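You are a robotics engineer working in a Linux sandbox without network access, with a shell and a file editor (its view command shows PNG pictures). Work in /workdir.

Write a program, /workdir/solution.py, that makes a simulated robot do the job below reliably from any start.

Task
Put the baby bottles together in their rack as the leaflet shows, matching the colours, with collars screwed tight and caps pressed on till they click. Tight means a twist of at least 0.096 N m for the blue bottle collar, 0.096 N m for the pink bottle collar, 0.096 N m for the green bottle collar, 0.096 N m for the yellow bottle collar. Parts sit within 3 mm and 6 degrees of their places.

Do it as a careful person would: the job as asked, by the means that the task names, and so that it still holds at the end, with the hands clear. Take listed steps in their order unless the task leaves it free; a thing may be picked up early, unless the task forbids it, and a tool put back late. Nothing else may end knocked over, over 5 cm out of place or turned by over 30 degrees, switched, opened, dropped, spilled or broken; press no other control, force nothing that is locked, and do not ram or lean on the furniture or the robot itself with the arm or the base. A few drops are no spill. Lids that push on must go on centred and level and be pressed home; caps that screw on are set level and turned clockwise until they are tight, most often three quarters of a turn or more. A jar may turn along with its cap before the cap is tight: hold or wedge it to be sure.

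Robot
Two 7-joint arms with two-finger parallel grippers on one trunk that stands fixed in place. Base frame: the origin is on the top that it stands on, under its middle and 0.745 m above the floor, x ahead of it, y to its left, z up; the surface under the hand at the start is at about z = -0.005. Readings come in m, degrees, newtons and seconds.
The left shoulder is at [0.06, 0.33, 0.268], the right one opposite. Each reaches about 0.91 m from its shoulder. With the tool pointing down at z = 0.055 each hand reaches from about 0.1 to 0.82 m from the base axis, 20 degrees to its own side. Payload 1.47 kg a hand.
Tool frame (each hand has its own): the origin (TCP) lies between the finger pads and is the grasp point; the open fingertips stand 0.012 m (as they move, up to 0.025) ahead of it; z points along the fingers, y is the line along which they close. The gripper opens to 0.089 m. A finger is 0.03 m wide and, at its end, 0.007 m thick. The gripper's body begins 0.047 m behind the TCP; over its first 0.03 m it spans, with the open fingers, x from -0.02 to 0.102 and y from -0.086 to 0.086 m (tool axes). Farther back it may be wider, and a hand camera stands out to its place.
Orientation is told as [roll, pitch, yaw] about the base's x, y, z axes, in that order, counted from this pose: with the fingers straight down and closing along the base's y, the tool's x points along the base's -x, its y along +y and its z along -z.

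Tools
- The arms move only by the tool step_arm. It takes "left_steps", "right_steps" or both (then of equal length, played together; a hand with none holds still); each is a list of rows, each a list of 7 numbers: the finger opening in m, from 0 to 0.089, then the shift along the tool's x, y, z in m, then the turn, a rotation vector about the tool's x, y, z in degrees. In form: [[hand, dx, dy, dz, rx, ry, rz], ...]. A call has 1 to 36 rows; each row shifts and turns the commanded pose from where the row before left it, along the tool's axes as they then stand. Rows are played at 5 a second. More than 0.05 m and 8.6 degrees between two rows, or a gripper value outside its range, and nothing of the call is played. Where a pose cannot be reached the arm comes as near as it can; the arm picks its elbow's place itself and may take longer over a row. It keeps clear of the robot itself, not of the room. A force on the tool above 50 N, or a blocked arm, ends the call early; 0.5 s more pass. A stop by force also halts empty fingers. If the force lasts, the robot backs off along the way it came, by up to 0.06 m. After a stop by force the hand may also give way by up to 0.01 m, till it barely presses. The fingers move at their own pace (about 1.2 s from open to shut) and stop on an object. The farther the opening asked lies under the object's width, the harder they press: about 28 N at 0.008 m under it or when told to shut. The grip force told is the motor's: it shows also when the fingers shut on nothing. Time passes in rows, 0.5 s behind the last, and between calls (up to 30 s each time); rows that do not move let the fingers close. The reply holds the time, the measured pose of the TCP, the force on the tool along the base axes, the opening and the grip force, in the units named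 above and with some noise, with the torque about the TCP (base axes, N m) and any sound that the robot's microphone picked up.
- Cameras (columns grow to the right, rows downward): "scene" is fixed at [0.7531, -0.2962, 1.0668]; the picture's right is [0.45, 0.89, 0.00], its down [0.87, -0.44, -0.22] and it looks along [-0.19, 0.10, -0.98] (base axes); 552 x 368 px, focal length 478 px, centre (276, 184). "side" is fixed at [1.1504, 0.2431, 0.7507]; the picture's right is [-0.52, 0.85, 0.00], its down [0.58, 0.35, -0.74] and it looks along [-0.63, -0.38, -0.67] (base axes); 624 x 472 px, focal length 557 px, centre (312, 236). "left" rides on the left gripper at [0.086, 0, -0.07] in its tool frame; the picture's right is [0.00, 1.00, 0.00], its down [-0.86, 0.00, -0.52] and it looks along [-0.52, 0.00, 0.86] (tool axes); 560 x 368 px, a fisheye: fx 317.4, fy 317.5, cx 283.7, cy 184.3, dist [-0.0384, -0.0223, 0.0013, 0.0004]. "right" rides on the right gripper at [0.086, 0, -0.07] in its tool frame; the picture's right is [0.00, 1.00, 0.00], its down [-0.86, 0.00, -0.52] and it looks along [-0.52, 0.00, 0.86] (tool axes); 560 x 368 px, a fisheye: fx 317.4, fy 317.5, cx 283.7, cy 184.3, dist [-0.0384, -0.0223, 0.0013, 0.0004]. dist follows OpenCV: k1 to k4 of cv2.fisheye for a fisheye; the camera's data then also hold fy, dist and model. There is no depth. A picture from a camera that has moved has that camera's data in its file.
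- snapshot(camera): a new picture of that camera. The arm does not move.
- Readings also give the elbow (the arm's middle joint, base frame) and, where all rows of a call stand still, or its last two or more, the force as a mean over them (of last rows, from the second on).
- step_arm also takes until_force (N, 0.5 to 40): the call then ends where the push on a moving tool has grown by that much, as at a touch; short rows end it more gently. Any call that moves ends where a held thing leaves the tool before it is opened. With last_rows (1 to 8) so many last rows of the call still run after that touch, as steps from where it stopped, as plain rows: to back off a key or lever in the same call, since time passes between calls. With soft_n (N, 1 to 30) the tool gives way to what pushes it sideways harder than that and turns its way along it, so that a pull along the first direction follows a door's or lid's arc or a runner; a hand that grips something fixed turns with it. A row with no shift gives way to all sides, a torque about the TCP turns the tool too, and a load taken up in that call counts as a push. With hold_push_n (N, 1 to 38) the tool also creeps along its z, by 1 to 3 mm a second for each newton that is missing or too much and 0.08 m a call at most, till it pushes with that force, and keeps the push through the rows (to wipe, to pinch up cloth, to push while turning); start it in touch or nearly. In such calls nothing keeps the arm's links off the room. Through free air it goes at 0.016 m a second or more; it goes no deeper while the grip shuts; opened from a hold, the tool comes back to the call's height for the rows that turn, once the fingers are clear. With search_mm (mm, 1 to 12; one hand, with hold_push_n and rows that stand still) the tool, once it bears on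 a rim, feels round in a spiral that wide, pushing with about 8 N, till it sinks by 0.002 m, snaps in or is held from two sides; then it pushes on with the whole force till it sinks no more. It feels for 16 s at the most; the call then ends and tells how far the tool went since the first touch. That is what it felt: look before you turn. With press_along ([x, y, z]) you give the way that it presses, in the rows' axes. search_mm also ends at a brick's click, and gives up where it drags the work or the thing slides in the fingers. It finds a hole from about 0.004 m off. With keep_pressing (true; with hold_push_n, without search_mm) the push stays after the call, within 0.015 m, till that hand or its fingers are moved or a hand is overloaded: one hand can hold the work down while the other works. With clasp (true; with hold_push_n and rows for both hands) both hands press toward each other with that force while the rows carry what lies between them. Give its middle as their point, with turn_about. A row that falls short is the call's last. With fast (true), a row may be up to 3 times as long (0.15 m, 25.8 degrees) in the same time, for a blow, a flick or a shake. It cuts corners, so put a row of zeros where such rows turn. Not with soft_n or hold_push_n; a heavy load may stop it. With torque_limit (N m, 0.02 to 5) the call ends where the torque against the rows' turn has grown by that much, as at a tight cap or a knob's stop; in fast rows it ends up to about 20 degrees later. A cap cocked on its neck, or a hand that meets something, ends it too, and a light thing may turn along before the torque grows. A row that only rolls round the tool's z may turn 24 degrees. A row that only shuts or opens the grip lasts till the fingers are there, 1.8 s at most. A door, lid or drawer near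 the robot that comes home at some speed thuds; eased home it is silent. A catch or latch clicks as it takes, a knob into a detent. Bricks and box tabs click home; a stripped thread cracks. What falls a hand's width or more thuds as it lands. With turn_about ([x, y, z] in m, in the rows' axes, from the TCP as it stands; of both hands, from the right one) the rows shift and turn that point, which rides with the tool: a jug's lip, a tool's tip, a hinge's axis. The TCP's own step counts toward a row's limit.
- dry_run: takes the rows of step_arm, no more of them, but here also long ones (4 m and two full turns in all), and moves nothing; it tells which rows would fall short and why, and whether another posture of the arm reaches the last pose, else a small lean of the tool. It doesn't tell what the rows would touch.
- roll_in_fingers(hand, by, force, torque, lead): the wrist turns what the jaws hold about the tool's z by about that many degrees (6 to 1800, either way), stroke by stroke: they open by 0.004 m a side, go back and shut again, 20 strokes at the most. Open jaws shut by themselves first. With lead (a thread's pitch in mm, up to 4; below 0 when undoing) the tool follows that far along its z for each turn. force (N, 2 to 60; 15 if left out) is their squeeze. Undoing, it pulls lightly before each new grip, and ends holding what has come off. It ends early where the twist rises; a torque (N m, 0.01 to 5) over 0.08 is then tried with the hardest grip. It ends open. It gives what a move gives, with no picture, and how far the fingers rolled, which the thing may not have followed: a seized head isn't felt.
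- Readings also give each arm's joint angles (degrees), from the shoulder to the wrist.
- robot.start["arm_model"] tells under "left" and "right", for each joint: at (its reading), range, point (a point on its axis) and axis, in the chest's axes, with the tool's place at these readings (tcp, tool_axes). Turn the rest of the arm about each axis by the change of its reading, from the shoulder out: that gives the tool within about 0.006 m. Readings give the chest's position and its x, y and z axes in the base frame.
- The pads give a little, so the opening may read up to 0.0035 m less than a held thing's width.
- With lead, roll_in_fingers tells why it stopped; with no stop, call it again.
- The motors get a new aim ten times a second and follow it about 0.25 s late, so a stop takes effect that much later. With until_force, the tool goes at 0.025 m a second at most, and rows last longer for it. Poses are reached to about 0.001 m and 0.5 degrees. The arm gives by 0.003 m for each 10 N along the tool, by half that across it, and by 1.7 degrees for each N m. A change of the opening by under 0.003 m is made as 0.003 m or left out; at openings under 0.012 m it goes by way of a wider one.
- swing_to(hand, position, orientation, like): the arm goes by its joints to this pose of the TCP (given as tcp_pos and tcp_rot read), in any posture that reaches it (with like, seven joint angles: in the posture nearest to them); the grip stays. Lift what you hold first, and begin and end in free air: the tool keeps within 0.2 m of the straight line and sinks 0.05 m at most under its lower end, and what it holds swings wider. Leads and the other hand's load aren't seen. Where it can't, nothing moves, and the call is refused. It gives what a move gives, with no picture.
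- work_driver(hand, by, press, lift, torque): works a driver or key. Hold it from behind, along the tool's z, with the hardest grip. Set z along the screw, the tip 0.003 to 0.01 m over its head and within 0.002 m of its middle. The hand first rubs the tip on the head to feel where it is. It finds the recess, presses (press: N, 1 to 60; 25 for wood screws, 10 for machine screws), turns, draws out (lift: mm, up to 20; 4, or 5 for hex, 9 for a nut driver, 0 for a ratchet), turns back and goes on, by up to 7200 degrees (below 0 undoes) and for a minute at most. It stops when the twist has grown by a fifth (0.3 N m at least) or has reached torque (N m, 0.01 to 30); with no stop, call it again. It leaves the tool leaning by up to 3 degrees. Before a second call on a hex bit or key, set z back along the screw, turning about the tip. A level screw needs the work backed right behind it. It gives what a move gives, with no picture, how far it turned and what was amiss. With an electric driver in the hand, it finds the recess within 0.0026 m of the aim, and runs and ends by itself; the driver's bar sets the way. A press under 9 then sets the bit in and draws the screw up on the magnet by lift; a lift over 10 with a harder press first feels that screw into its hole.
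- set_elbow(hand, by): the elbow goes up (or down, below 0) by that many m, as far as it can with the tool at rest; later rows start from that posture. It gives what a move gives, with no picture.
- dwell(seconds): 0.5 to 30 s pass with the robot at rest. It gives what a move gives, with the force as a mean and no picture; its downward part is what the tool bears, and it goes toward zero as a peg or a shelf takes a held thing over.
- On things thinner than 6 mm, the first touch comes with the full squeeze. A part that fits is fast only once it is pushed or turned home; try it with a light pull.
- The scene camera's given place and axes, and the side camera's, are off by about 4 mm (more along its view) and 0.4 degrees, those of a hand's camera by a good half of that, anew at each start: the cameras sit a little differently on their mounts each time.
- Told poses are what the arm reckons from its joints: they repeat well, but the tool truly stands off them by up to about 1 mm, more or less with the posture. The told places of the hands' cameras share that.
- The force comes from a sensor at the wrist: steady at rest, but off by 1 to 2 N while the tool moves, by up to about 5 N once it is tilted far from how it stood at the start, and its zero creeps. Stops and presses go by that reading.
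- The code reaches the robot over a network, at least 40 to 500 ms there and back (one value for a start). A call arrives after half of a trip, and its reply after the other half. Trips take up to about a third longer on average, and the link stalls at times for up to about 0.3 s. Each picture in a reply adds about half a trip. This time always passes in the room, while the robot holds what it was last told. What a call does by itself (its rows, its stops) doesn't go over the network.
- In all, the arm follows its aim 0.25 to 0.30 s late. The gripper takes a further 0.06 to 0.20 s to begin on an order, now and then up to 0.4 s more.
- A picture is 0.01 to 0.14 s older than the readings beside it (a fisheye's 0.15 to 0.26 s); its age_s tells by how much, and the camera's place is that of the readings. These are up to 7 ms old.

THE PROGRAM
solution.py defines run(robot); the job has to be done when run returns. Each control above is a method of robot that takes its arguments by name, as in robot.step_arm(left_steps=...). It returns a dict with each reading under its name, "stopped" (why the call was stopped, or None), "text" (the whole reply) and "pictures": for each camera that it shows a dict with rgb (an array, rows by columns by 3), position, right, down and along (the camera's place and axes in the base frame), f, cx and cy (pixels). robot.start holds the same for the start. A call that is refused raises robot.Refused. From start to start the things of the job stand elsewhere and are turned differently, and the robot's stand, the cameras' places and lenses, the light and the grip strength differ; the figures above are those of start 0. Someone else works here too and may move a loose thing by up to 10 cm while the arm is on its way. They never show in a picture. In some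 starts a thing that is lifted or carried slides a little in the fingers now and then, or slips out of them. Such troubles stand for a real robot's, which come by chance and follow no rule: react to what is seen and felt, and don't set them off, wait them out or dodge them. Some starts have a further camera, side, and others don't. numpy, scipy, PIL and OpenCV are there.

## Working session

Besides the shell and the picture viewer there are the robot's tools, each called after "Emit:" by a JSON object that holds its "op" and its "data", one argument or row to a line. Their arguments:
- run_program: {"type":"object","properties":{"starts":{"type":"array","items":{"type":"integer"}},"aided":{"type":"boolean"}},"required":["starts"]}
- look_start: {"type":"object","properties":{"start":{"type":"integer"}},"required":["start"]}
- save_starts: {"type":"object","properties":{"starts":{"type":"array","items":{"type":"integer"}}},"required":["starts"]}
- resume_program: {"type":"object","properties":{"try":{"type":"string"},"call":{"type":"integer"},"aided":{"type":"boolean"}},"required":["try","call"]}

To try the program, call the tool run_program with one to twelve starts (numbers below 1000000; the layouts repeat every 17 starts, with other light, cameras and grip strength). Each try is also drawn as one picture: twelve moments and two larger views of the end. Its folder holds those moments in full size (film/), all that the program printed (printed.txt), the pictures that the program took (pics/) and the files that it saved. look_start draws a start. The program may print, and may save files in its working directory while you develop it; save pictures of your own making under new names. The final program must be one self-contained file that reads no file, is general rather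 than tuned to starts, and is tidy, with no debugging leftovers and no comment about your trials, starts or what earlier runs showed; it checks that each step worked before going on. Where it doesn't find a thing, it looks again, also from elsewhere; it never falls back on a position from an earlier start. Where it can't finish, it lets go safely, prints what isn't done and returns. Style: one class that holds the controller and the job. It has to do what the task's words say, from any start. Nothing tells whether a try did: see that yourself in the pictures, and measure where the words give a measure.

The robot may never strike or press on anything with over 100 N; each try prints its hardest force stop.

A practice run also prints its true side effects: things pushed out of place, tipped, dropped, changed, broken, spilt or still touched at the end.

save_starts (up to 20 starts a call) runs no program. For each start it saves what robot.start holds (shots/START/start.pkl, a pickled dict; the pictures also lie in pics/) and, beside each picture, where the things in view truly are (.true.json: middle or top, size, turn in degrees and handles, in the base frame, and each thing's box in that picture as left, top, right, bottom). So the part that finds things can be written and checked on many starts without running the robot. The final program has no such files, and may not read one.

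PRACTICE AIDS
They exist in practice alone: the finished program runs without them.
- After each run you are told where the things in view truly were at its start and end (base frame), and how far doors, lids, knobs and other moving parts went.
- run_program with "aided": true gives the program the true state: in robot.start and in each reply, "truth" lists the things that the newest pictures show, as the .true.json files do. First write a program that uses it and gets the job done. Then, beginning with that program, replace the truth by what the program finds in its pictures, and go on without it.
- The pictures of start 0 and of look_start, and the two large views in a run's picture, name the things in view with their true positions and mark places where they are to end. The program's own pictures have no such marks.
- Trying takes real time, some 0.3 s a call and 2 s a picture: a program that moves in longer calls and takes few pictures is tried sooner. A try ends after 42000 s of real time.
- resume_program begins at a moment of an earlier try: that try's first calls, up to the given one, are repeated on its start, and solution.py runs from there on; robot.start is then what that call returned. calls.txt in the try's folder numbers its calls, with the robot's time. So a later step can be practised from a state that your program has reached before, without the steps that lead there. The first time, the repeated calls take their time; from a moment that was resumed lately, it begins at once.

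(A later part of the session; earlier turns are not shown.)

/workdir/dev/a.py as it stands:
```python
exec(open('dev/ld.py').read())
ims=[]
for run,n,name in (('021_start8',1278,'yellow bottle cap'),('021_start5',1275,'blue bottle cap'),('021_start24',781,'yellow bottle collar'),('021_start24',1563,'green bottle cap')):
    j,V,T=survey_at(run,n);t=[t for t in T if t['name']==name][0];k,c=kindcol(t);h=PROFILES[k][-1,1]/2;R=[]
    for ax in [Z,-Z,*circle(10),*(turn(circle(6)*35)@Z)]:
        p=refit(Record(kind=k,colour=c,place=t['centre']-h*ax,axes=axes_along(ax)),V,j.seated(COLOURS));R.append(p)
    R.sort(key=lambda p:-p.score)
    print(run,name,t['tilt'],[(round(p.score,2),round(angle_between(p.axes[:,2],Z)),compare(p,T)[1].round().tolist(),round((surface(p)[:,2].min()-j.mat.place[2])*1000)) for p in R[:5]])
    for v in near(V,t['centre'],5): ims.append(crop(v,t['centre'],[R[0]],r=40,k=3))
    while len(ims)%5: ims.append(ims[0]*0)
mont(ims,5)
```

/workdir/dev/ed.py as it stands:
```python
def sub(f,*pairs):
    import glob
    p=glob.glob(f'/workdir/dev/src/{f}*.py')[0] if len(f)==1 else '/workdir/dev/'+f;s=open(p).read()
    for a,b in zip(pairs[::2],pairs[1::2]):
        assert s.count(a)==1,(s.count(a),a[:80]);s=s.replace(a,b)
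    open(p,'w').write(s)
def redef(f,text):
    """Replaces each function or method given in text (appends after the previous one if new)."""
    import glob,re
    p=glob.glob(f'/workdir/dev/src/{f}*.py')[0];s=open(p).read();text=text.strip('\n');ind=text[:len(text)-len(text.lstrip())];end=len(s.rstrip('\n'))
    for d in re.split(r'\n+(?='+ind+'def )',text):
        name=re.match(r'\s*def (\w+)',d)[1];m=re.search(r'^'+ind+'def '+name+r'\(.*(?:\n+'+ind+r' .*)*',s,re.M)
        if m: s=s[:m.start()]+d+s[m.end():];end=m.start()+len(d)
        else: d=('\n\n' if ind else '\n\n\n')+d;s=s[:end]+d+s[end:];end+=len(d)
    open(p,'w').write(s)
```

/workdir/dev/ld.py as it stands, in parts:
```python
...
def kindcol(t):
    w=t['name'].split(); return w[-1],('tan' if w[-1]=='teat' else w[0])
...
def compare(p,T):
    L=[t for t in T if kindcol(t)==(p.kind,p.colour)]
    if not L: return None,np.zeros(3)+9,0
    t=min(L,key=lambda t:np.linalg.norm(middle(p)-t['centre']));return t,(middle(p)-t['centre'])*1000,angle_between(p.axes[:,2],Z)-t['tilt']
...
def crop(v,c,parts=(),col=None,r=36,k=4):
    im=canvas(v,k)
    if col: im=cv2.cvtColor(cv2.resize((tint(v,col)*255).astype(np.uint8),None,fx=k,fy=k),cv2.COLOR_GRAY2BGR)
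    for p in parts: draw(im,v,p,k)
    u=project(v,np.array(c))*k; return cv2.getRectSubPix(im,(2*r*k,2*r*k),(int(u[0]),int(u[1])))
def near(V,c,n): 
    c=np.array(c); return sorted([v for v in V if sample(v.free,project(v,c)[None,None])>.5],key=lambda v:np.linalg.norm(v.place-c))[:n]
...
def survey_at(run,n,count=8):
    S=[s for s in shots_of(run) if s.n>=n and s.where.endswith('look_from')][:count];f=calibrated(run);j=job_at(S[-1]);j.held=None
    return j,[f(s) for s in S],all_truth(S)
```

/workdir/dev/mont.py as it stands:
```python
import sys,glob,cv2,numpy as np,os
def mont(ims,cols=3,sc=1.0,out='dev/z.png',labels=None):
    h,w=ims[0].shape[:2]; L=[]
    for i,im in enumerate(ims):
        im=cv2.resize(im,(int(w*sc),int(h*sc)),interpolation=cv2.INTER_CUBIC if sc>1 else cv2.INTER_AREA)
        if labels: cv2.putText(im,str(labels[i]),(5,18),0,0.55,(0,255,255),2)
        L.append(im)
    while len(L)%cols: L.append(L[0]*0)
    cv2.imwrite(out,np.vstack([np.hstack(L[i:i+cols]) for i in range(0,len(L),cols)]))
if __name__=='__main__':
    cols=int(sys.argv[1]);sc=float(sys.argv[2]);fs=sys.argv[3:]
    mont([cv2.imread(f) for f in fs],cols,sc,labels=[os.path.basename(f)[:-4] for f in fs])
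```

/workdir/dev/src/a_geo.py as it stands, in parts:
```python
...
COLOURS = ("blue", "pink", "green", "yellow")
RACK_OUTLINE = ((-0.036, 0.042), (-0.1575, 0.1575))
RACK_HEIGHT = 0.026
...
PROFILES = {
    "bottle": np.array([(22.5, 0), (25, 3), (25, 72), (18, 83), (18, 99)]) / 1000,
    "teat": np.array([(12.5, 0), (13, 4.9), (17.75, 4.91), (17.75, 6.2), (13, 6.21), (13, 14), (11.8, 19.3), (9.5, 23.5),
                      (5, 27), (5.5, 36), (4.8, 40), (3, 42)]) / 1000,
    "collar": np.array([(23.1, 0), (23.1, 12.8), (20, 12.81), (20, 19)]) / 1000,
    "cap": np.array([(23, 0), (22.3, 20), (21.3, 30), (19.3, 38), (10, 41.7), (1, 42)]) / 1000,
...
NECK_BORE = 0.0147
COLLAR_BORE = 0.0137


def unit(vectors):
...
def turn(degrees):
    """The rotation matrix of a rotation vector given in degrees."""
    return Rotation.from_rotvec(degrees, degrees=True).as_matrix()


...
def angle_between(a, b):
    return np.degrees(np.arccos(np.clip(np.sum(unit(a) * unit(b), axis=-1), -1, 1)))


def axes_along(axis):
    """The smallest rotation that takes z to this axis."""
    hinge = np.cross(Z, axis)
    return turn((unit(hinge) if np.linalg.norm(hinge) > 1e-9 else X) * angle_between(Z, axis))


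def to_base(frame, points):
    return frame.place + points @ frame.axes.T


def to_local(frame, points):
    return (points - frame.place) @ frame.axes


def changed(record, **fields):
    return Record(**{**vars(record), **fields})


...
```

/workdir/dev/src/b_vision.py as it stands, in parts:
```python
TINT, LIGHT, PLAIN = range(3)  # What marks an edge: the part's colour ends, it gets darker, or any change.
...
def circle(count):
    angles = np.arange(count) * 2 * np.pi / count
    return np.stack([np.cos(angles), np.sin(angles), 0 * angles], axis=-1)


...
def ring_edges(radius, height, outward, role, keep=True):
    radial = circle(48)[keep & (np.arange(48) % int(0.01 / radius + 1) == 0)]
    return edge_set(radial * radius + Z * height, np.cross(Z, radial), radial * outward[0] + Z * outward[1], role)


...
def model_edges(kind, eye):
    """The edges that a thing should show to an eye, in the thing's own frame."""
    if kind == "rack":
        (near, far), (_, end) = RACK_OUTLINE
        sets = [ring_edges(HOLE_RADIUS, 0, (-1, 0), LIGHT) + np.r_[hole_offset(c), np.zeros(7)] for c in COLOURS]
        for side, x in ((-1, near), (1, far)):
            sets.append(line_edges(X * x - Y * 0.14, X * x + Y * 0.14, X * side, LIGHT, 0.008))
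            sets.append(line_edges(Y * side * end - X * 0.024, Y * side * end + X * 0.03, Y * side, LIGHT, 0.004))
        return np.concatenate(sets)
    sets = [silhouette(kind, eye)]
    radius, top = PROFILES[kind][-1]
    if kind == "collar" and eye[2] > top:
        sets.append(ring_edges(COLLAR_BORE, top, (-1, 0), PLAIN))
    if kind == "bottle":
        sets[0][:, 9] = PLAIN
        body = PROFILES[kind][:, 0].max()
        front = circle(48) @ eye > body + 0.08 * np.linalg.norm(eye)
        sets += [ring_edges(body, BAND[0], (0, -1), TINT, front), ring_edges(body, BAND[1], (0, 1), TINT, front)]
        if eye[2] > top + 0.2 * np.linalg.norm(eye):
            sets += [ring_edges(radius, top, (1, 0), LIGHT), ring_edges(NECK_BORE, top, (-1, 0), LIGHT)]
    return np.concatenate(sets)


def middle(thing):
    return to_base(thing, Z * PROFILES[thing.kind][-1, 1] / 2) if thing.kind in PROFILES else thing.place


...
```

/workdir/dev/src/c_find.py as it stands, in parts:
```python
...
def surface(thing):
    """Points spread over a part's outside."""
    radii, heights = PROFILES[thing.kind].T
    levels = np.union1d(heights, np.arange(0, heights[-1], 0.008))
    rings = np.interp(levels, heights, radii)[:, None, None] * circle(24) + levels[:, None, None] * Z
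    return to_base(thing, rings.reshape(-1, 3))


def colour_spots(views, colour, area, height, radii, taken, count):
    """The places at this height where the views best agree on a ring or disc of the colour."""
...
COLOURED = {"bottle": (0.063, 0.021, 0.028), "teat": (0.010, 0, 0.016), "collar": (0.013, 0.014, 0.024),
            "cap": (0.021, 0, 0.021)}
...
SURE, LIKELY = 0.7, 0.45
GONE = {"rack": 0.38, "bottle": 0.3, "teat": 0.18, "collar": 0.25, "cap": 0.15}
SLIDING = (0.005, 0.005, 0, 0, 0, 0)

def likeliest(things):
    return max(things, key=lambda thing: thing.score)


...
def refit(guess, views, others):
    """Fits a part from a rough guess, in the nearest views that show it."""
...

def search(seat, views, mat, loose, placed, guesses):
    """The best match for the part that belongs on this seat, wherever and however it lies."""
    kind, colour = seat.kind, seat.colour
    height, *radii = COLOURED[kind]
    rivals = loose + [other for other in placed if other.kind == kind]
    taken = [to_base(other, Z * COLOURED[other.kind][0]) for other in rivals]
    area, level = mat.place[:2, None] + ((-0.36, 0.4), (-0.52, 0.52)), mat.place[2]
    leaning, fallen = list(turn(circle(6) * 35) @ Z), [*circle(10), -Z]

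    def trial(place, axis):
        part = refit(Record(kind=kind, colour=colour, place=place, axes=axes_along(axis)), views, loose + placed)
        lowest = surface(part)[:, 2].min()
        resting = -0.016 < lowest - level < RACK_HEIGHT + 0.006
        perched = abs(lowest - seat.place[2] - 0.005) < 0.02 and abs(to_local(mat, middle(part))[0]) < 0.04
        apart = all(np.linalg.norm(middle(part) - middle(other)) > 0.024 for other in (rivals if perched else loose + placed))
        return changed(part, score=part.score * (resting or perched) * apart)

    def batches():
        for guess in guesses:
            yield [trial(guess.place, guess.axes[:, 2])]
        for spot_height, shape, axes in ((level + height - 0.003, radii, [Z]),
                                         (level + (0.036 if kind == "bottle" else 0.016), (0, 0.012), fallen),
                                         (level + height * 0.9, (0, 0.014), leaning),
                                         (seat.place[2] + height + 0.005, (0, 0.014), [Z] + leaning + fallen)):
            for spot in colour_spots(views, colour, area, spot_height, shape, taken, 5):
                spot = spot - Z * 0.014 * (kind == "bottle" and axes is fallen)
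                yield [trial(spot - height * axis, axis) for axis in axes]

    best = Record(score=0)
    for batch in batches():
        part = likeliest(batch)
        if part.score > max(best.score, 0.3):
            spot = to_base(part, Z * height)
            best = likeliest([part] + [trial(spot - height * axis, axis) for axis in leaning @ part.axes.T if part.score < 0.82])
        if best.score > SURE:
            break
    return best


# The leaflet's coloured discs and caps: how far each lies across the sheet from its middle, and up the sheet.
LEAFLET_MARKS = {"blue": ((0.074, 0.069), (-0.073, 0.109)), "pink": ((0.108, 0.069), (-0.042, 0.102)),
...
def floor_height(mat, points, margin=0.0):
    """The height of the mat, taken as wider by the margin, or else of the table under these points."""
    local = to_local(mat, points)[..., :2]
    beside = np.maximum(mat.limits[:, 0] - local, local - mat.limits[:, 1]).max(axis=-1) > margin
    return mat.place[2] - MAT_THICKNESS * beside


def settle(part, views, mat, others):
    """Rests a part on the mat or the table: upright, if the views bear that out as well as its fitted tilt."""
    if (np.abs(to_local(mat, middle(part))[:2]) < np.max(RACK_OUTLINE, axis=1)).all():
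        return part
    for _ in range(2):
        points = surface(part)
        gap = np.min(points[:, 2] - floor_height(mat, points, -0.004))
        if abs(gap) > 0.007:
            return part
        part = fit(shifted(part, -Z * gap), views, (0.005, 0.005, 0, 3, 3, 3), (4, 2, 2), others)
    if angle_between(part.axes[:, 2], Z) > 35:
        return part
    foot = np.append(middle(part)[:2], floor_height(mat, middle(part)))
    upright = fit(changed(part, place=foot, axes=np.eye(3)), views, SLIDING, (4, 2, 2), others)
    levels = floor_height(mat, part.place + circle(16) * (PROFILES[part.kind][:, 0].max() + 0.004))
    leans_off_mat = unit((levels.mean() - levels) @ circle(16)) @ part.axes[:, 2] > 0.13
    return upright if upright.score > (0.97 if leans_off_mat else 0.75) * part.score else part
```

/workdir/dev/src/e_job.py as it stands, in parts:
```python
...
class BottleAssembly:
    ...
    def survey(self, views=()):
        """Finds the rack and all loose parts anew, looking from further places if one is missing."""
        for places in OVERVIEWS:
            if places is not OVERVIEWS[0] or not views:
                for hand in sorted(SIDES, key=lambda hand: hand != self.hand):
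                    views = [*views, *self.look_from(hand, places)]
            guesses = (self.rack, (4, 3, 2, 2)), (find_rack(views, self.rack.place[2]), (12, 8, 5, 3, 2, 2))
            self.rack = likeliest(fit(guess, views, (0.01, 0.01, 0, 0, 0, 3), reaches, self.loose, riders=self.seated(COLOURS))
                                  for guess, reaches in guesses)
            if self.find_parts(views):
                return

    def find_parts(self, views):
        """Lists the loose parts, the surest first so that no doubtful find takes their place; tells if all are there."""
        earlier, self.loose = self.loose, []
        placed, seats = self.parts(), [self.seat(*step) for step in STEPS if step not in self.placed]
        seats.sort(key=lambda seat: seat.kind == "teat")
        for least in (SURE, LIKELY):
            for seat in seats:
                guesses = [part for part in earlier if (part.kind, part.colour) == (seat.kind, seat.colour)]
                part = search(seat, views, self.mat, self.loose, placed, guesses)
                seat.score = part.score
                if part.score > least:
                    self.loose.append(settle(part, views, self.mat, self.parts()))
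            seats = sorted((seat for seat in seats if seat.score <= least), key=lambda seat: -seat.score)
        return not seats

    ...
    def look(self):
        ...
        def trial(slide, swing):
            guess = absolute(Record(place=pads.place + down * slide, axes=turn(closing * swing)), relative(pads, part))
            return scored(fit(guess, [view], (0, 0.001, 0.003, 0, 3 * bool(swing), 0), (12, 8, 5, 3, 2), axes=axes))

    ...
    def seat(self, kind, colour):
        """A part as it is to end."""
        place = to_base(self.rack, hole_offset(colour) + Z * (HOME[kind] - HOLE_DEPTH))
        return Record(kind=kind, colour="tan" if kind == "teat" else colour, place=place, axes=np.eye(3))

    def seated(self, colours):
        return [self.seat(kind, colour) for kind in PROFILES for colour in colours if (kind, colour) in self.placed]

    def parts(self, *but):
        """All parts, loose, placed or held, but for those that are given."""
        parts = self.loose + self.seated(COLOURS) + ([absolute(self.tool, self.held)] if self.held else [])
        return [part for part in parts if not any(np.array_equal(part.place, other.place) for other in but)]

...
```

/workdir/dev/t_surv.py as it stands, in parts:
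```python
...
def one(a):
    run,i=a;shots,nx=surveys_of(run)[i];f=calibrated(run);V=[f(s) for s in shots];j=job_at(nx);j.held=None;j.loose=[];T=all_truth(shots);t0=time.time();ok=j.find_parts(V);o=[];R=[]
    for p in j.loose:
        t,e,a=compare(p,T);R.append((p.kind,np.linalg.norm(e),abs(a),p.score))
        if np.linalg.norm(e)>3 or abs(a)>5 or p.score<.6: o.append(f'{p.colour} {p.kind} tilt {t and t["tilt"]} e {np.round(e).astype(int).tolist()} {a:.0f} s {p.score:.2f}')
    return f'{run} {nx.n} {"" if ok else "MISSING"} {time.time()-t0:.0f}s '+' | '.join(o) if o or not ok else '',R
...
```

View /workdir/dev/z.png

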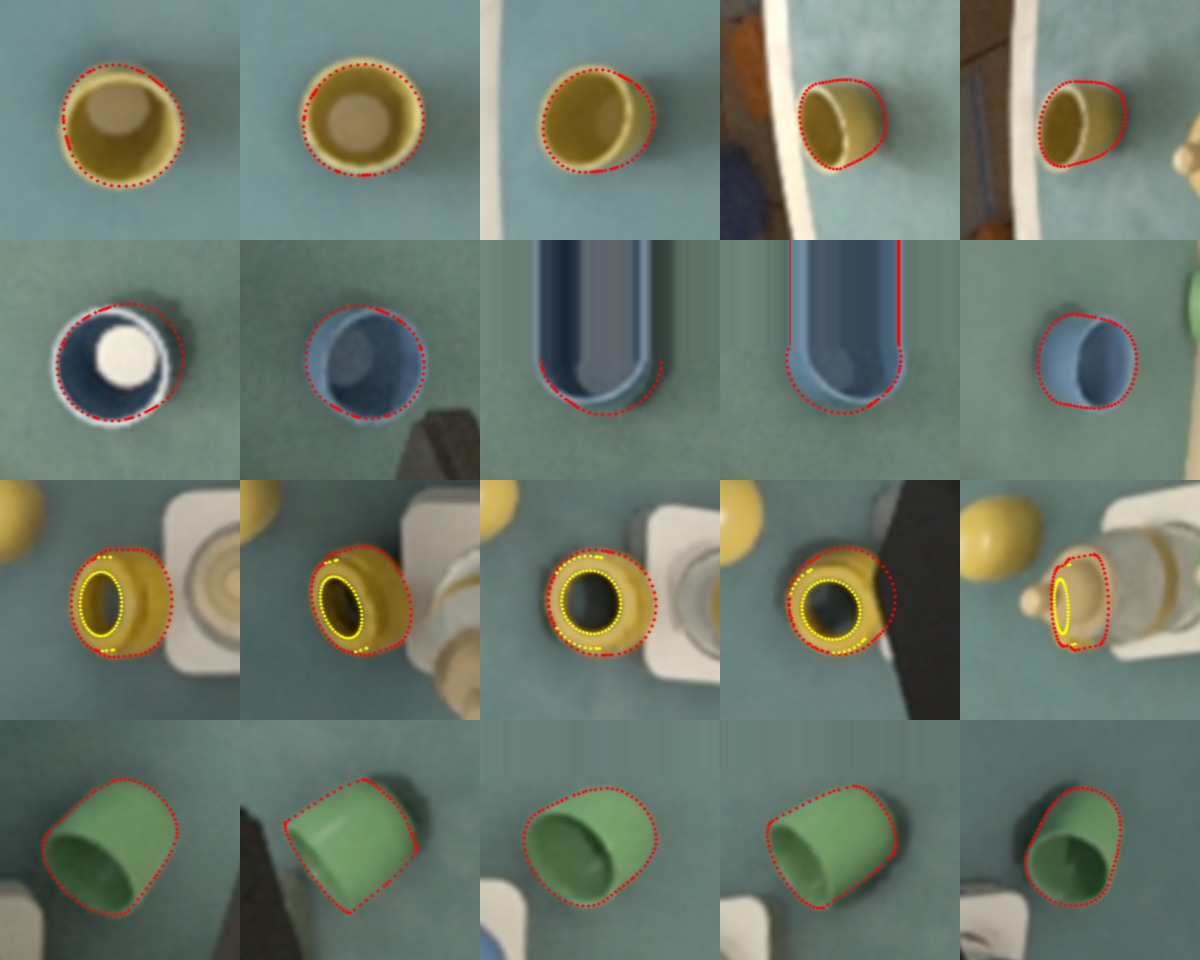

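```bash
cd /workdir && export OMP_NUM_THREADS=1 OPENBLAS_NUM_THREADS=1 && cat > dev/b.py <<'E'
exec(open('dev/ed.py').read())
sub('a','COLLAR_BORE = 0.0137\n','COLLAR_BORE = 0.0137\nSKIRT_BORE = 0.0207  # The inner radius of a collar or a cap at its foot.\n')
sub('b','''    if kind == "bottle":
        sets[0]''','''    if kind in ("collar", "cap") and eye[2] < -0.2 * np.linalg.norm(eye):
        sets.append(ring_edges(SKIRT_BORE, 0, (-1, 0), LIGHT))
    if kind == "bottle":
        sets[0]''')
E
python dev/b.py; python dev/a.py
```

```text
021_start8 yellow bottle cap 180 [(0.74, 10, [0.0, -1.0, 9.0], 7), (0.74, 176, [-1.0, -0.0, -3.0], -2), (0.73, 11, [-0.0, -1.0, 9.0], 6), (0.73, 11, [-0.0, -1.0, 9.0], 6), (0.72, 11, [-0.0, -1.0, 9.0], 6)]
021_start5 blue bottle cap 180 [(0.83, 179, [0.0, 1.0, -0.0], 0), (0.78, 5, [0.0, 0.0, 10.0], 8), (0.77, 5, [0.0, 0.0, 10.0], 8), (0.72, 2, [0.0, 0.0, 11.0], 10), (0.71, 2, [0.0, 1.0, 11.0], 11)]
021_start24 yellow bottle collar 38 [(0.93, 39, [-0.0, 1.0, 1.0], 0), (0.93, 39, [-0.0, 1.0, 1.0], 0), (0.92, 39, [-0.0, 1.0, 1.0], 1), (0.92, 39, [-0.0, 1.0, 1.0], 0), (0.92, 39, [-0.0, 2.0, 1.0], 0)]
021_start24 green bottle cap 123 [(0.84, 123, [1.0, 2.0, 1.0], -3), (0.78, 123, [1.0, 1.0, 0.0], -3), (0.73, 57, [-2.0, 7.0, 0.0], -8), (0.72, 58, [-2.0, 7.0, 1.0], -8), (0.72, 57, [-2.0, 7.0, 0.0], -8)]
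```

View /workdir/dev/z.png

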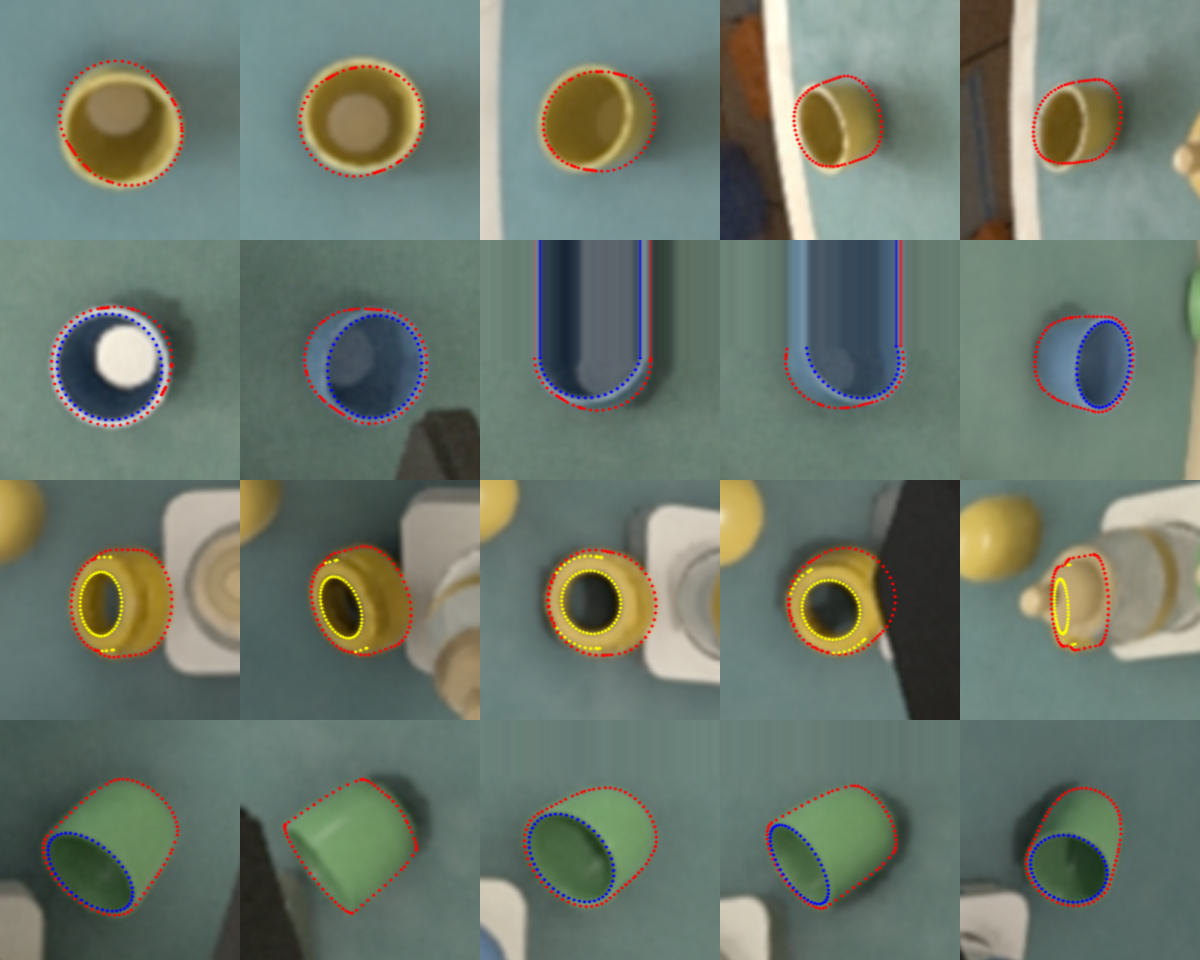

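```bash
cd /workdir && export OMP_NUM_THREADS=1 OPENBLAS_NUM_THREADS=1 && cat > dev/b.py <<'E'
exec(open('dev/ed.py').read())
sub('c','''        return changed(part, score=part.score * (resting or perched) * apart)''','''        afloat = 0.004 < lowest - level < 0.018
        return changed(part, score=part.score * (resting or perched) * apart * (0.75 if afloat else 1))''',
'''            best = likeliest([part] + [trial(spot - height * axis, axis) for axis in leaning @ part.axes.T if part.score < 0.82])''',
'''            axes = [*leaning, -Z] @ part.axes.T if part.score < 0.82 else []
            best = likeliest([part] + [trial(spot - height * axis, axis) for axis in axes])''')
E
python dev/b.py; cat > dev/t_surv2.py <<'E'
exec(open('dev/ld.py').read())
from multiprocessing import Pool
import time,re
cv2.setNumThreads(1)
def one(a):
    run,n=a;j,V,T=survey_at(run,n);j.loose=[p for p in j.loose];t0=time.time();ok=j.find_parts(V);o=[];used=[]
    for p in j.loose:
        t,e,a=compare(p,T);used.append(t)
        if np.linalg.norm(e)>3.5 or abs(a)>6 or p.score<.6: o.append(f'{p.colour} {p.kind} tilt {t and t["tilt"]} e {np.round(e).astype(int).tolist()} {a:.0f} s {p.score:.2f}')
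    if not ok:
        for t in T:
            if t['name'].split()[-1] in PROFILES and t not in used and not any(np.linalg.norm(middle(p)-t['centre'])<.012 for p in j.seated(COLOURS)): o.append(f"MISS {t['name']} {t['centre']} {t['tilt']}")
    return f'{run} {n} {"" if ok else "MISSING"} {time.time()-t0:.0f}s '+' | '.join(o)
if __name__=='__main__':
    A=[]
    for r in sys.argv[1:]:
        L=open(f'runs/{r}/log.txt').read()
        A+=[(r,int(m)) for m in re.findall(r'MISHAP (?:it slipped|it is no longer|it turned|the bottle).*\n(?:.*\n)*?(\d+) t\S+ survey',L)]
    for o in Pool(2).imap(one,A): print(o,flush=True)
E
(python dev/t_surv2.py 021_start5 021_start8 021_start24 021_start14 021_start9 021_start10 021_start12 021_start32 > dev/o.txt 2>&1 &) ; sleep 560; cat dev/o.txt
```

```text
021_start5 70  7s 
021_start5 367  7s 
021_start5 507  3s 
021_start5 647 MISSING 14s MISS blue bottle collar [0.261, 1.681, -0.732] 0
021_start5 728 MISSING 15s MISS blue bottle collar [0.261, 1.681, -0.732] 0
021_start5 875 MISSING 16s MISS blue bottle collar [0.261, 1.681, -0.732] 0
021_start5 1038 MISSING 16s blue cap tilt 91 e [4, 1, 9] -29 s 0.61 | MISS blue bottle collar [0.261, 1.681, -0.732] 0
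021_start5 2374 MISSING 19s MISS blue bottle collar [0.261, 1.681, -0.732] 0
021_start5 2834 MISSING 23s MISS blue bottle collar [0.261, 1.681, -0.732] 0 | MISS blue bottle cap [0.319, -0.507, -0.719] 95
021_start5 2915 MISSING 23s MISS blue bottle collar [0.261, 1.681, -0.732] 0 | MISS blue bottle cap [0.319, -0.507, -0.719] 95
021_start8 135  23s tan teat tilt 0 e [1, -2, -1] 0 s 0.57
021_start8 343  32s tan teat tilt 0 e [0, -21, 1] 58 s 0.54
021_start8 624  6s tan teat tilt 0 e [1, -4, -1] 0 s 0.57
021_start8 668  6s tan teat tilt 0 e [0, -5, -1] 0 s 0.54
021_start8 842  3s 
021_start8 1194 MISSING 12s MISS green bottle cap [1.292, -0.291, -0.721] 95
021_start8 1275 MISSING 11s MISS green bottle cap [1.292, -0.291, -0.721] 95
021_start8 2148 MISSING 11s MISS green bottle cap [1.292, -0.291, -0.721] 95
021_start24 393  3s 
021_start24 778  2s 
021_start24 827  2s 
021_start24 919  2s yellow collar tilt 38 e [8, 139, 2] 8 s 0.76 | yellow cap tilt 0 e [-7, -138, 1] 0 s 0.58
021_start24 1204  2s yellow collar tilt 38 e [10, 133, -8] 12 s 0.71 | green cap tilt 0 e [2, 3, 1] 2 s 0.96 | yellow cap tilt 0 e [-10, -135, 1] 0 s 0.58
021_start24 1560  3s green cap tilt 123 e [1, 2, 3] -1 s 0.79
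021_start14 182  20s 
021_start14 480  44s yellow bottle tilt 65 e [2, 30, 17] 54 s 0.65
021_start14 801  22s tan teat tilt 111 e [17, -3, 1] 3 s 0.56
021_start14 844  26s tan teat tilt 111 e [15, -4, 8] -28 s 0.47
021_start14 1404 MISSING 11s MISS blue bottle cap [2.019, -0.153, -0.723] 0
021_start14 1485 MISSING 16s MISS blue bottle cap [2.019, -0.153, -0.723] 0
021_start14 1566 MISSING 16s MISS blue bottle cap [2.019, -0.153, -0.723] 0
021_start14 1810 MISSING 11s MISS blue bottle cap [2.019, -0.153, -0.723] 0
021_start9 108  88s tan teat tilt 0 e [0, -1, 0] 0 s 0.52
021_start9 400  35s tan teat tilt 0 e [1, 3, 0] 0 s 0.51
021_start9 443  34s tan teat tilt 0 e [0, 1, 0] 0 s 0.53
021_start9 875  5s 
021_start9 1131  27s 
021_start9 1174  26s 
021_start9 1217  21s green cap tilt 95 e [1, 0, 7] -27 s 0.65
021_start10 198 MISSING 27s MISS bottle teat [0.74, 0.431, -0.738] 111
021_start10 278 MISSING 31s MISS bottle teat [0.74, 0.431, -0.738] 111
021_start10 473 MISSING 28s MISS bottle teat [0.74, 0.431, -0.738] 111
021_start10 928 MISSING 27s MISS bottle teat [0.74, 0.431, -0.738] 111
021_start10 1245 MISSING 39s MISS bottle teat [0.74, 0.431, -0.738] 111 | MISS pink bottle cap [0.982, 0.36, -0.727] 95
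021_start12 70 MISSING 33s MISS blue baby bottle [0.557, -0.072, 0.077] 0
021_start12 143  33s 
021_start12 414  7s 
021_start12 504  8s 
021_start12 595  17s 
021_start12 685  16s 
021_start12 768  19s pink bottle tilt 78 e [25, -20, 7] 23 s 0.72
021_start12 819  8s pink bottle tilt 78 e [25, -20, 7] 22 s 0.72
021_start32 159  9s tan teat tilt 25 e [0, -4, 8] -15 s 0.72
021_start32 310  4s tan teat tilt 25 e [1, -1, 1] 6 s 0.67
021_start32 384  31s tan teat tilt 25 e [0, -4, 8] -16 s 0.69
021_start32 424  6s 
021_start32 894  5s 
021_start32 937  2s 
021_start32 980  4s 
```

```bash
cd /workdir && export OMP_NUM_THREADS=1 OPENBLAS_NUM_THREADS=1 && cat > dev/a.py <<'E'
exec(open('dev/ld.py').read())
ims=[]
for run,n,k,c in (('021_start5',1038,'cap','blue'),('021_start9',1217,'cap','green'),('021_start8',668,'teat','tan'),('021_start14',801,'teat','tan'),('021_start9',443,'teat','tan')):
    j,V,T=survey_at(run,n);j.find_parts(V);q=min([p for p in j.loose if (p.kind,p.colour)==(k,c)],key=lambda p:p.score);t=compare(q,T)[0];h=PROFILES[k][-1,1]/2;R=[]
    for ax in [Z,-Z,*circle(10),*(turn(circle(6)*35)@Z)]:
        p=refit(Record(kind=k,colour=c,place=t['centre']-h*ax,axes=axes_along(ax)),V,j.parts(q));R.append(p)
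    R.sort(key=lambda p:-p.score)
    print(run,t['tilt'],[(round(p.score,2),round(angle_between(p.axes[:,2],Z)),compare(p,T)[1].round().tolist(),round((surface(p)[:,2].min()-j.mat.place[2])*1000)) for p in R[:4]])
    W=near(V,t['centre'],4)
    for v in W: ims.append(crop(v,t['centre'],[R[0]],r=36,k=3))
    for v in W[:2]: ims.append(crop(v,t['centre'],[q],col=c,r=36,k=3))
    while len(ims)%6: ims.append(ims[0]*0)
mont(ims,6)
E
python dev/a.py
```

```text
021_start5 91 [(0.96, 92, [0.0, 1.0, 2.0], -8), (0.96, 92, [0.0, 0.0, 2.0], -9), (0.77, 61, [6.0, -0.0, 3.0], -16), (0.77, 61, [6.0, -0.0, 2.0], -16)]
021_start9 95 [(0.84, 95, [1.0, -1.0, -0.0], 0), (0.84, 95, [1.0, -1.0, -0.0], 0), (0.79, 70, [1.0, 0.0, 3.0], -4), (0.67, 27, [1.0, -5.0, 7.0], 0)]
021_start8 0 [(0.71, 12, [0.0, -1.0, -5.0], -15), (0.71, 12, [0.0, -1.0, -5.0], -15), (0.7, 13, [0.0, -1.0, -5.0], -15), (0.7, 12, [1.0, -1.0, -5.0], -15)]
021_start14 111 [(0.67, 70, [2.0, -0.0, -6.0], -26), (0.64, 109, [1.0, 1.0, 0.0], -9), (0.59, 82, [16.0, -1.0, 0.0], -17), (0.58, 82, [16.0, -1.0, 1.0], -16)]
021_start9 0 [(0.59, 10, [1.0, -1.0, 4.0], -7), (0.58, 9, [1.0, -1.0, 4.0], -6), (0.57, 1, [-0.0, 1.0, 4.0], -5), (0.55, 1, [0.0, 1.0, 5.0], -4)]
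```

View /workdir/dev/z.png

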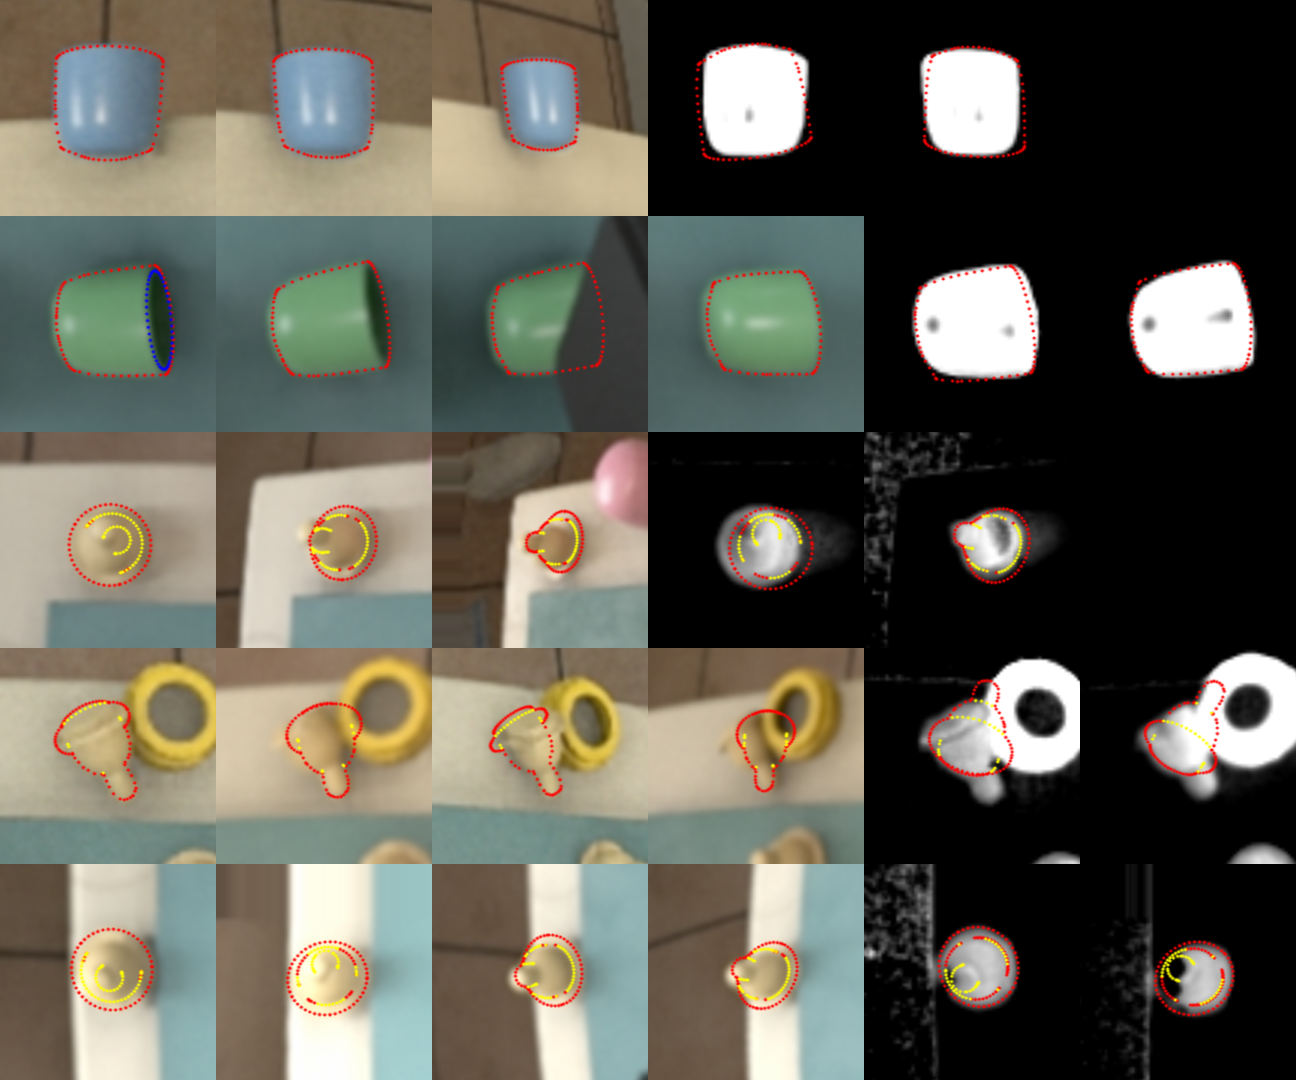

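```bash
cd /workdir && export OMP_NUM_THREADS=1 OPENBLAS_NUM_THREADS=1 && cat > dev/b.py <<'E'
exec(open('dev/ed.py').read())
sub('c','''            axes = [*leaning, -Z] @ part.axes.T if part.score < 0.82 else []''','''            axes = [*leaning @ part.axes.T, *fallen, Z] if part.score < 0.82 else []''',
'''                                         (level + height * 0.9, (0, 0.014), leaning),
''','''                                         (level + height * 0.9, (0, 0.014), leaning),
                                         (level + RACK_HEIGHT + height, radii, [Z]),
''')
sub('e','''        seats.sort(key=lambda seat: seat.kind == "teat")
''','''        seats.sort(key=lambda seat: ("bottle", "cap", "collar", "teat").index(seat.kind))
''','''or not views:
                for hand''','''or not views:
                views = [*views, self.look()]
                for hand''')
sub('t_surv2.py',"j.loose=[p for p in j.loose];","j.loose=[];","""    for r in sys.argv[1:]:
""","""    for r in sys.argv[1:]:
        if ':' in r: A.append(('021_start'+r.split(':')[0] if '_' not in r else r.split(':')[0],int(r.split(':')[1])));continue
""")
E
python dev/b.py; timeout 570 python dev/t_surv2.py 5:1038 5:1275 8:1275 8:343 8:668 24:778 24:919 24:1204 24:1560 14:480 14:801 14:844 9:108 9:1217 12:70 12:768 32:159 32:384
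```

```text
021_start5 1038 MISSING 15s MISS blue bottle collar [0.261, 1.681, -0.732] 0
021_start5 1275 MISSING 15s MISS blue bottle collar [0.261, 1.681, -0.732] 0
021_start8 1275 MISSING 12s MISS green bottle cap [1.292, -0.291, -0.721] 95
021_start8 343  45s tan teat tilt 0 e [0, -5, -1] 0 s 0.54
021_start8 668  12s tan teat tilt 0 e [0, -5, -1] 0 s 0.54
021_start24 778  1s 
021_start24 919  1s 
021_start24 1204  1s green cap tilt 0 e [2, 3, 1] 2 s 0.96
021_start24 1560  35s green cap tilt 123 e [1, 2, 3] -1 s 0.79 | yellow cap tilt 0 e [15, 193, -103] 34 s 0.72 | yellow collar tilt 0 e [-15, -199, 106] 12 s 0.62
021_start14 480  49s 
021_start14 801  23s 
021_start14 844  28s 
021_start9 108  159s tan teat tilt 0 e [0, -1, 0] 0 s 0.52
021_start9 1217  27s 
021_start12 70 MISSING 74s MISS blue baby bottle [0.557, -0.072, 0.077] 0
021_start12 768  25s pink bottle tilt 78 e [25, -20, 7] 23 s 0.72
021_start32 159  14s 
021_start32 384  38s tan teat tilt 25 e [0, -5, 8] -16 s 0.70
```

```bash
cd /workdir && export OMP_NUM_THREADS=1 OPENBLAS_NUM_THREADS=1 && cat > dev/b.py <<'E'
exec(open('dev/ed.py').read())
sub('c','''        lowest = surface(part)[:, 2].min()
        resting = -0.016 < lowest - level < RACK_HEIGHT + 0.006
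        perched = abs(lowest - seat.place[2] - 0.005) < 0.02 and abs(to_local(mat, middle(part))[0]) < 0.04
''','''        gap = floor_gap(part, mat)
        perched = abs(level + gap - seat.place[2] - 0.005) < 0.02 and abs(to_local(mat, middle(part))[0]) < 0.04
''','''        afloat = 0.004 < lowest - level < 0.018
        return changed(part, score=part.score * (resting or perched) * apart * (0.75 if afloat else 1))''',
'''        return changed(part, score=part.score * max(np.interp(gap, *RESTING), perched) * apart)''',
'''SLIDING = (''','''# How believable a find is, by the gap between it and the mat or the table: it may rest there or on the rack.
RESTING = (-0.02, -0.006, 0.003, 0.008, 0.018, 0.022, 0.03, 0.04), (0.3, 1, 1, 0.75, 0.75, 1, 1, 0)
SLIDING = (''',
'''        points = surface(part)
        gap = np.min(points[:, 2] - floor_height(mat, points, -0.004))
''','''        gap = floor_gap(part, mat)
''','''def settle(''','''def floor_gap(part, mat):
    points = surface(part)
    return np.min(points[:, 2] - floor_height(mat, points, -0.004))


def settle(''')
E
python dev/b.py; cat > dev/a.py <<'E'
exec(open('dev/ld.py').read())
ims=[]
for run,n,name in (('021_start12',70,'blue baby bottle'),('021_start12',768,'pink baby bottle')):
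    j,V,T=survey_at(run,n);t=[t for t in T if t['name']==name][0];k,c=kindcol(t);h=PROFILES[k][-1,1]/2;R=[]
    for ax in [Z,-Z,*circle(10),*(turn(circle(6)*35)@Z)]:
        p=refit(Record(kind=k,colour=c,place=t['centre']-h*ax,axes=axes_along(ax)),V,[p for p in j.seated(COLOURS) if p.colour!=c]);R.append(p)
    R.sort(key=lambda p:-p.score)
    print(run,name,t['tilt'],j.placed,[(round(p.score,2),round(angle_between(p.axes[:,2],Z)),compare(p,T)[1].round().tolist(),round((surface(p)[:,2].min()-j.mat.place[2])*1000)) for p in R[:5]])
    area, level = j.mat.place[:2, None] + ((-0.36, 0.4), (-0.52, 0.52)), j.mat.place[2]
    print(t['centre'],colour_spots(V,c,area,level+RACK_HEIGHT+.063,(.021,.028),[],3))
    for v in near(V,t['centre'],4): ims.append(crop(v,t['centre'],[R[0]],r=70,k=2))
mont(ims,4)
E
python dev/a.py
```

```text
021_start12 blue baby bottle 0 set() [(0.81, 0, [-0.0, -0.0, 1.0], 27), (0.48, 173, [1.0, -0.0, 34.0], 59), (0.26, 37, [0.0, 10.0, -3.0], 19), (0.24, 49, [-10.0, -4.0, 13.0], 39), (0.24, 57, [16.0, -9.0, 9.0], 38)]
[0.557, -0.072, 0.077] [array([0.1492, 0.5082, 0.0902]), array([0.3292, 0.5562, 0.0902]), array([ 0.3132, -0.0918,  0.0902])]
021_start12 pink baby bottle 78 {('bottle', 'blue'), ('bottle', 'green'), ('bottle', 'yellow'), ('teat', 'blue')} [(0.7, 79, [-0.0, -0.0, 1.0], 18), (0.69, 79, [-0.0, -0.0, 1.0], 17), (0.69, 79, [-0.0, -0.0, 1.0], 17), (0.36, 36, [4.0, -2.0, 5.0], 1), (0.35, 30, [3.0, 4.0, 7.0], 3)]
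[0.535, 0.018, 0.051] [array([0.6532, 0.3802, 0.0902]), array([0.6492, 0.4122, 0.0902]), array([ 0.3052, -0.0278,  0.0902])]
```

View /workdir/dev/z.png

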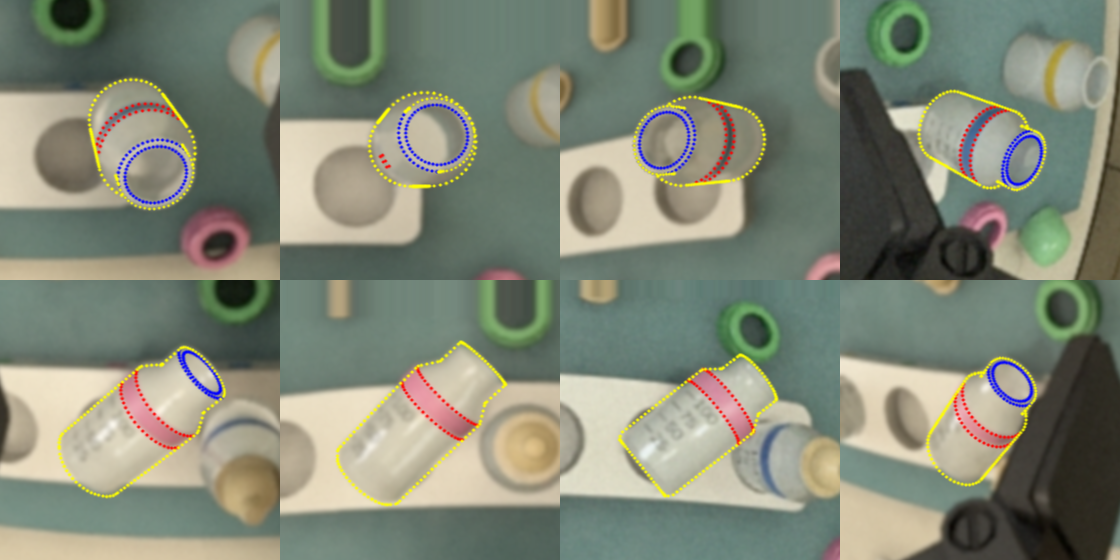

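```bash
cd /workdir && export OMP_NUM_THREADS=1 OPENBLAS_NUM_THREADS=1 && cat > dev/b.py <<'E'
exec(open('dev/ed.py').read())
redef('c','''
def search(seat, views, mat, loose, placed, guesses):
    """The best match for the part that belongs on this seat, wherever and however it lies."""
    kind, colour, level = seat.kind, seat.colour, mat.place[2]
    height, *radii = COLOURED[kind]
    rivals = loose + [other for other in placed if other.kind == kind]
    taken = [to_base(other, Z * COLOURED[other.kind][0]) for other in rivals]
    table, rack = mat.place[:2, None] + (((-0.36, 0.4), (-0.52, 0.52)), ((-0.09, 0.09), (-0.19, 0.19)))
    leaning, fallen = list(turn(circle(6) * 35) @ Z), [*circle(10), -Z]

    def trial(place, axis):
        part = refit(Record(kind=kind, colour=colour, place=place, axes=axes_along(axis)), views, loose + placed)
        gap = floor_gap(part, mat)
        perched = over_rack(part, mat) and min(abs(gap - RACK_HEIGHT / 2), abs(level + gap - seat.place[2] - 0.005)) < 0.02
        apart = all(np.linalg.norm(middle(part) - middle(other)) > 0.024 for other in (rivals if perched else loose + placed))
        return changed(part, score=part.score * max(np.interp(gap, *RESTING), perched) * apart)

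    def batches():
        for guess in guesses:
            yield [trial(guess.place, guess.axes[:, 2])]
        for area, spot_height, shape, axes in ((table, level + height - 0.003, radii, [Z]),
                                               (table, level + (0.036 if kind == "bottle" else 0.016), (0, 0.012), fallen),
                                               (table, level + height * 0.9, (0, 0.014), leaning),
                                               (rack, level + RACK_HEIGHT + height, radii, [Z]),
                                               (rack, seat.place[2] + height + 0.005, (0, 0.014), [Z] + leaning + fallen)):
            for spot in colour_spots(views, colour, area, spot_height, shape, taken, 6 if area is table else 3):
                spot = spot - Z * 0.014 * (kind == "bottle" and axes is fallen)
                yield [trial(spot - height * axis, axis) for axis in axes]

    best = Record(score=0)
    for batch in batches():
        part = likeliest(batch)
        if part.score > max(best.score, 0.3):
            spot = to_base(part, Z * height)
            axes = [*leaning @ part.axes.T, *fallen, Z] if part.score < 0.82 else []
            best = likeliest([part] + [trial(spot - height * axis, axis) for axis in axes])
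        if best.score > SURE:
            break
    return best
''')
sub('c','''table: it may rest there or on the rack.
RESTING = (-0.02, -0.006, 0.003, 0.008, 0.018, 0.022, 0.03, 0.04), (0.3, 1, 1, 0.75, 0.75, 1, 1, 0)''','''table.
RESTING = (-0.02, -0.006, 0.003, 0.008, 0.03, 0.04), (0.3, 1, 1, 0.75, 0.75, 0)''',
'''    if (np.abs(to_local(mat, middle(part))[:2]) < np.max(RACK_OUTLINE, axis=1)).all():''','''    if over_rack(part, mat):''',
'''def settle(''','''def over_rack(part, mat):
    return (np.abs(to_local(mat, middle(part))[:2]) < np.max(RACK_OUTLINE, axis=1)).all()


def settle(''')
E
python dev/b.py; timeout 570 python dev/t_surv2.py 5:1038 5:1275 8:1275 8:343 8:668 24:778 24:1560 14:182 14:480 14:801 14:844 9:108 9:443 9:1217 12:70 12:595 12:685 12:768 32:159 32:384
```

```text
021_start5 1038 MISSING 14s MISS blue bottle collar [0.261, 1.681, -0.732] 0
021_start5 1275 MISSING 20s MISS blue bottle collar [0.261, 1.681, -0.732] 0
021_start8 1275 MISSING 19s MISS green bottle cap [1.292, -0.291, -0.721] 95
021_start8 343  51s tan teat tilt 0 e [0, -1, -6] 13 s 0.64
021_start8 668  12s tan teat tilt 0 e [0, -5, -1] 0 s 0.54
021_start24 778  1s 
021_start24 1560  13s green cap tilt 123 e [1, 2, 3] -1 s 0.79
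021_start14 182  23s 
021_start14 480  14s 
021_start14 801  23s 
021_start14 844  32s 
021_start9 108  128s tan teat tilt 0 e [1, 3, 0] 0 s 0.52
021_start9 443  50s tan teat tilt 0 e [0, 2, 0] 0 s 0.55
021_start9 1217  30s 
021_start12 70  38s 
021_start12 595  25s 
021_start12 685  22s 
021_start12 768  26s pink bottle tilt 78 e [25, -20, 7] 22 s 0.72
021_start32 159  12s 
021_start32 384  39s 
```

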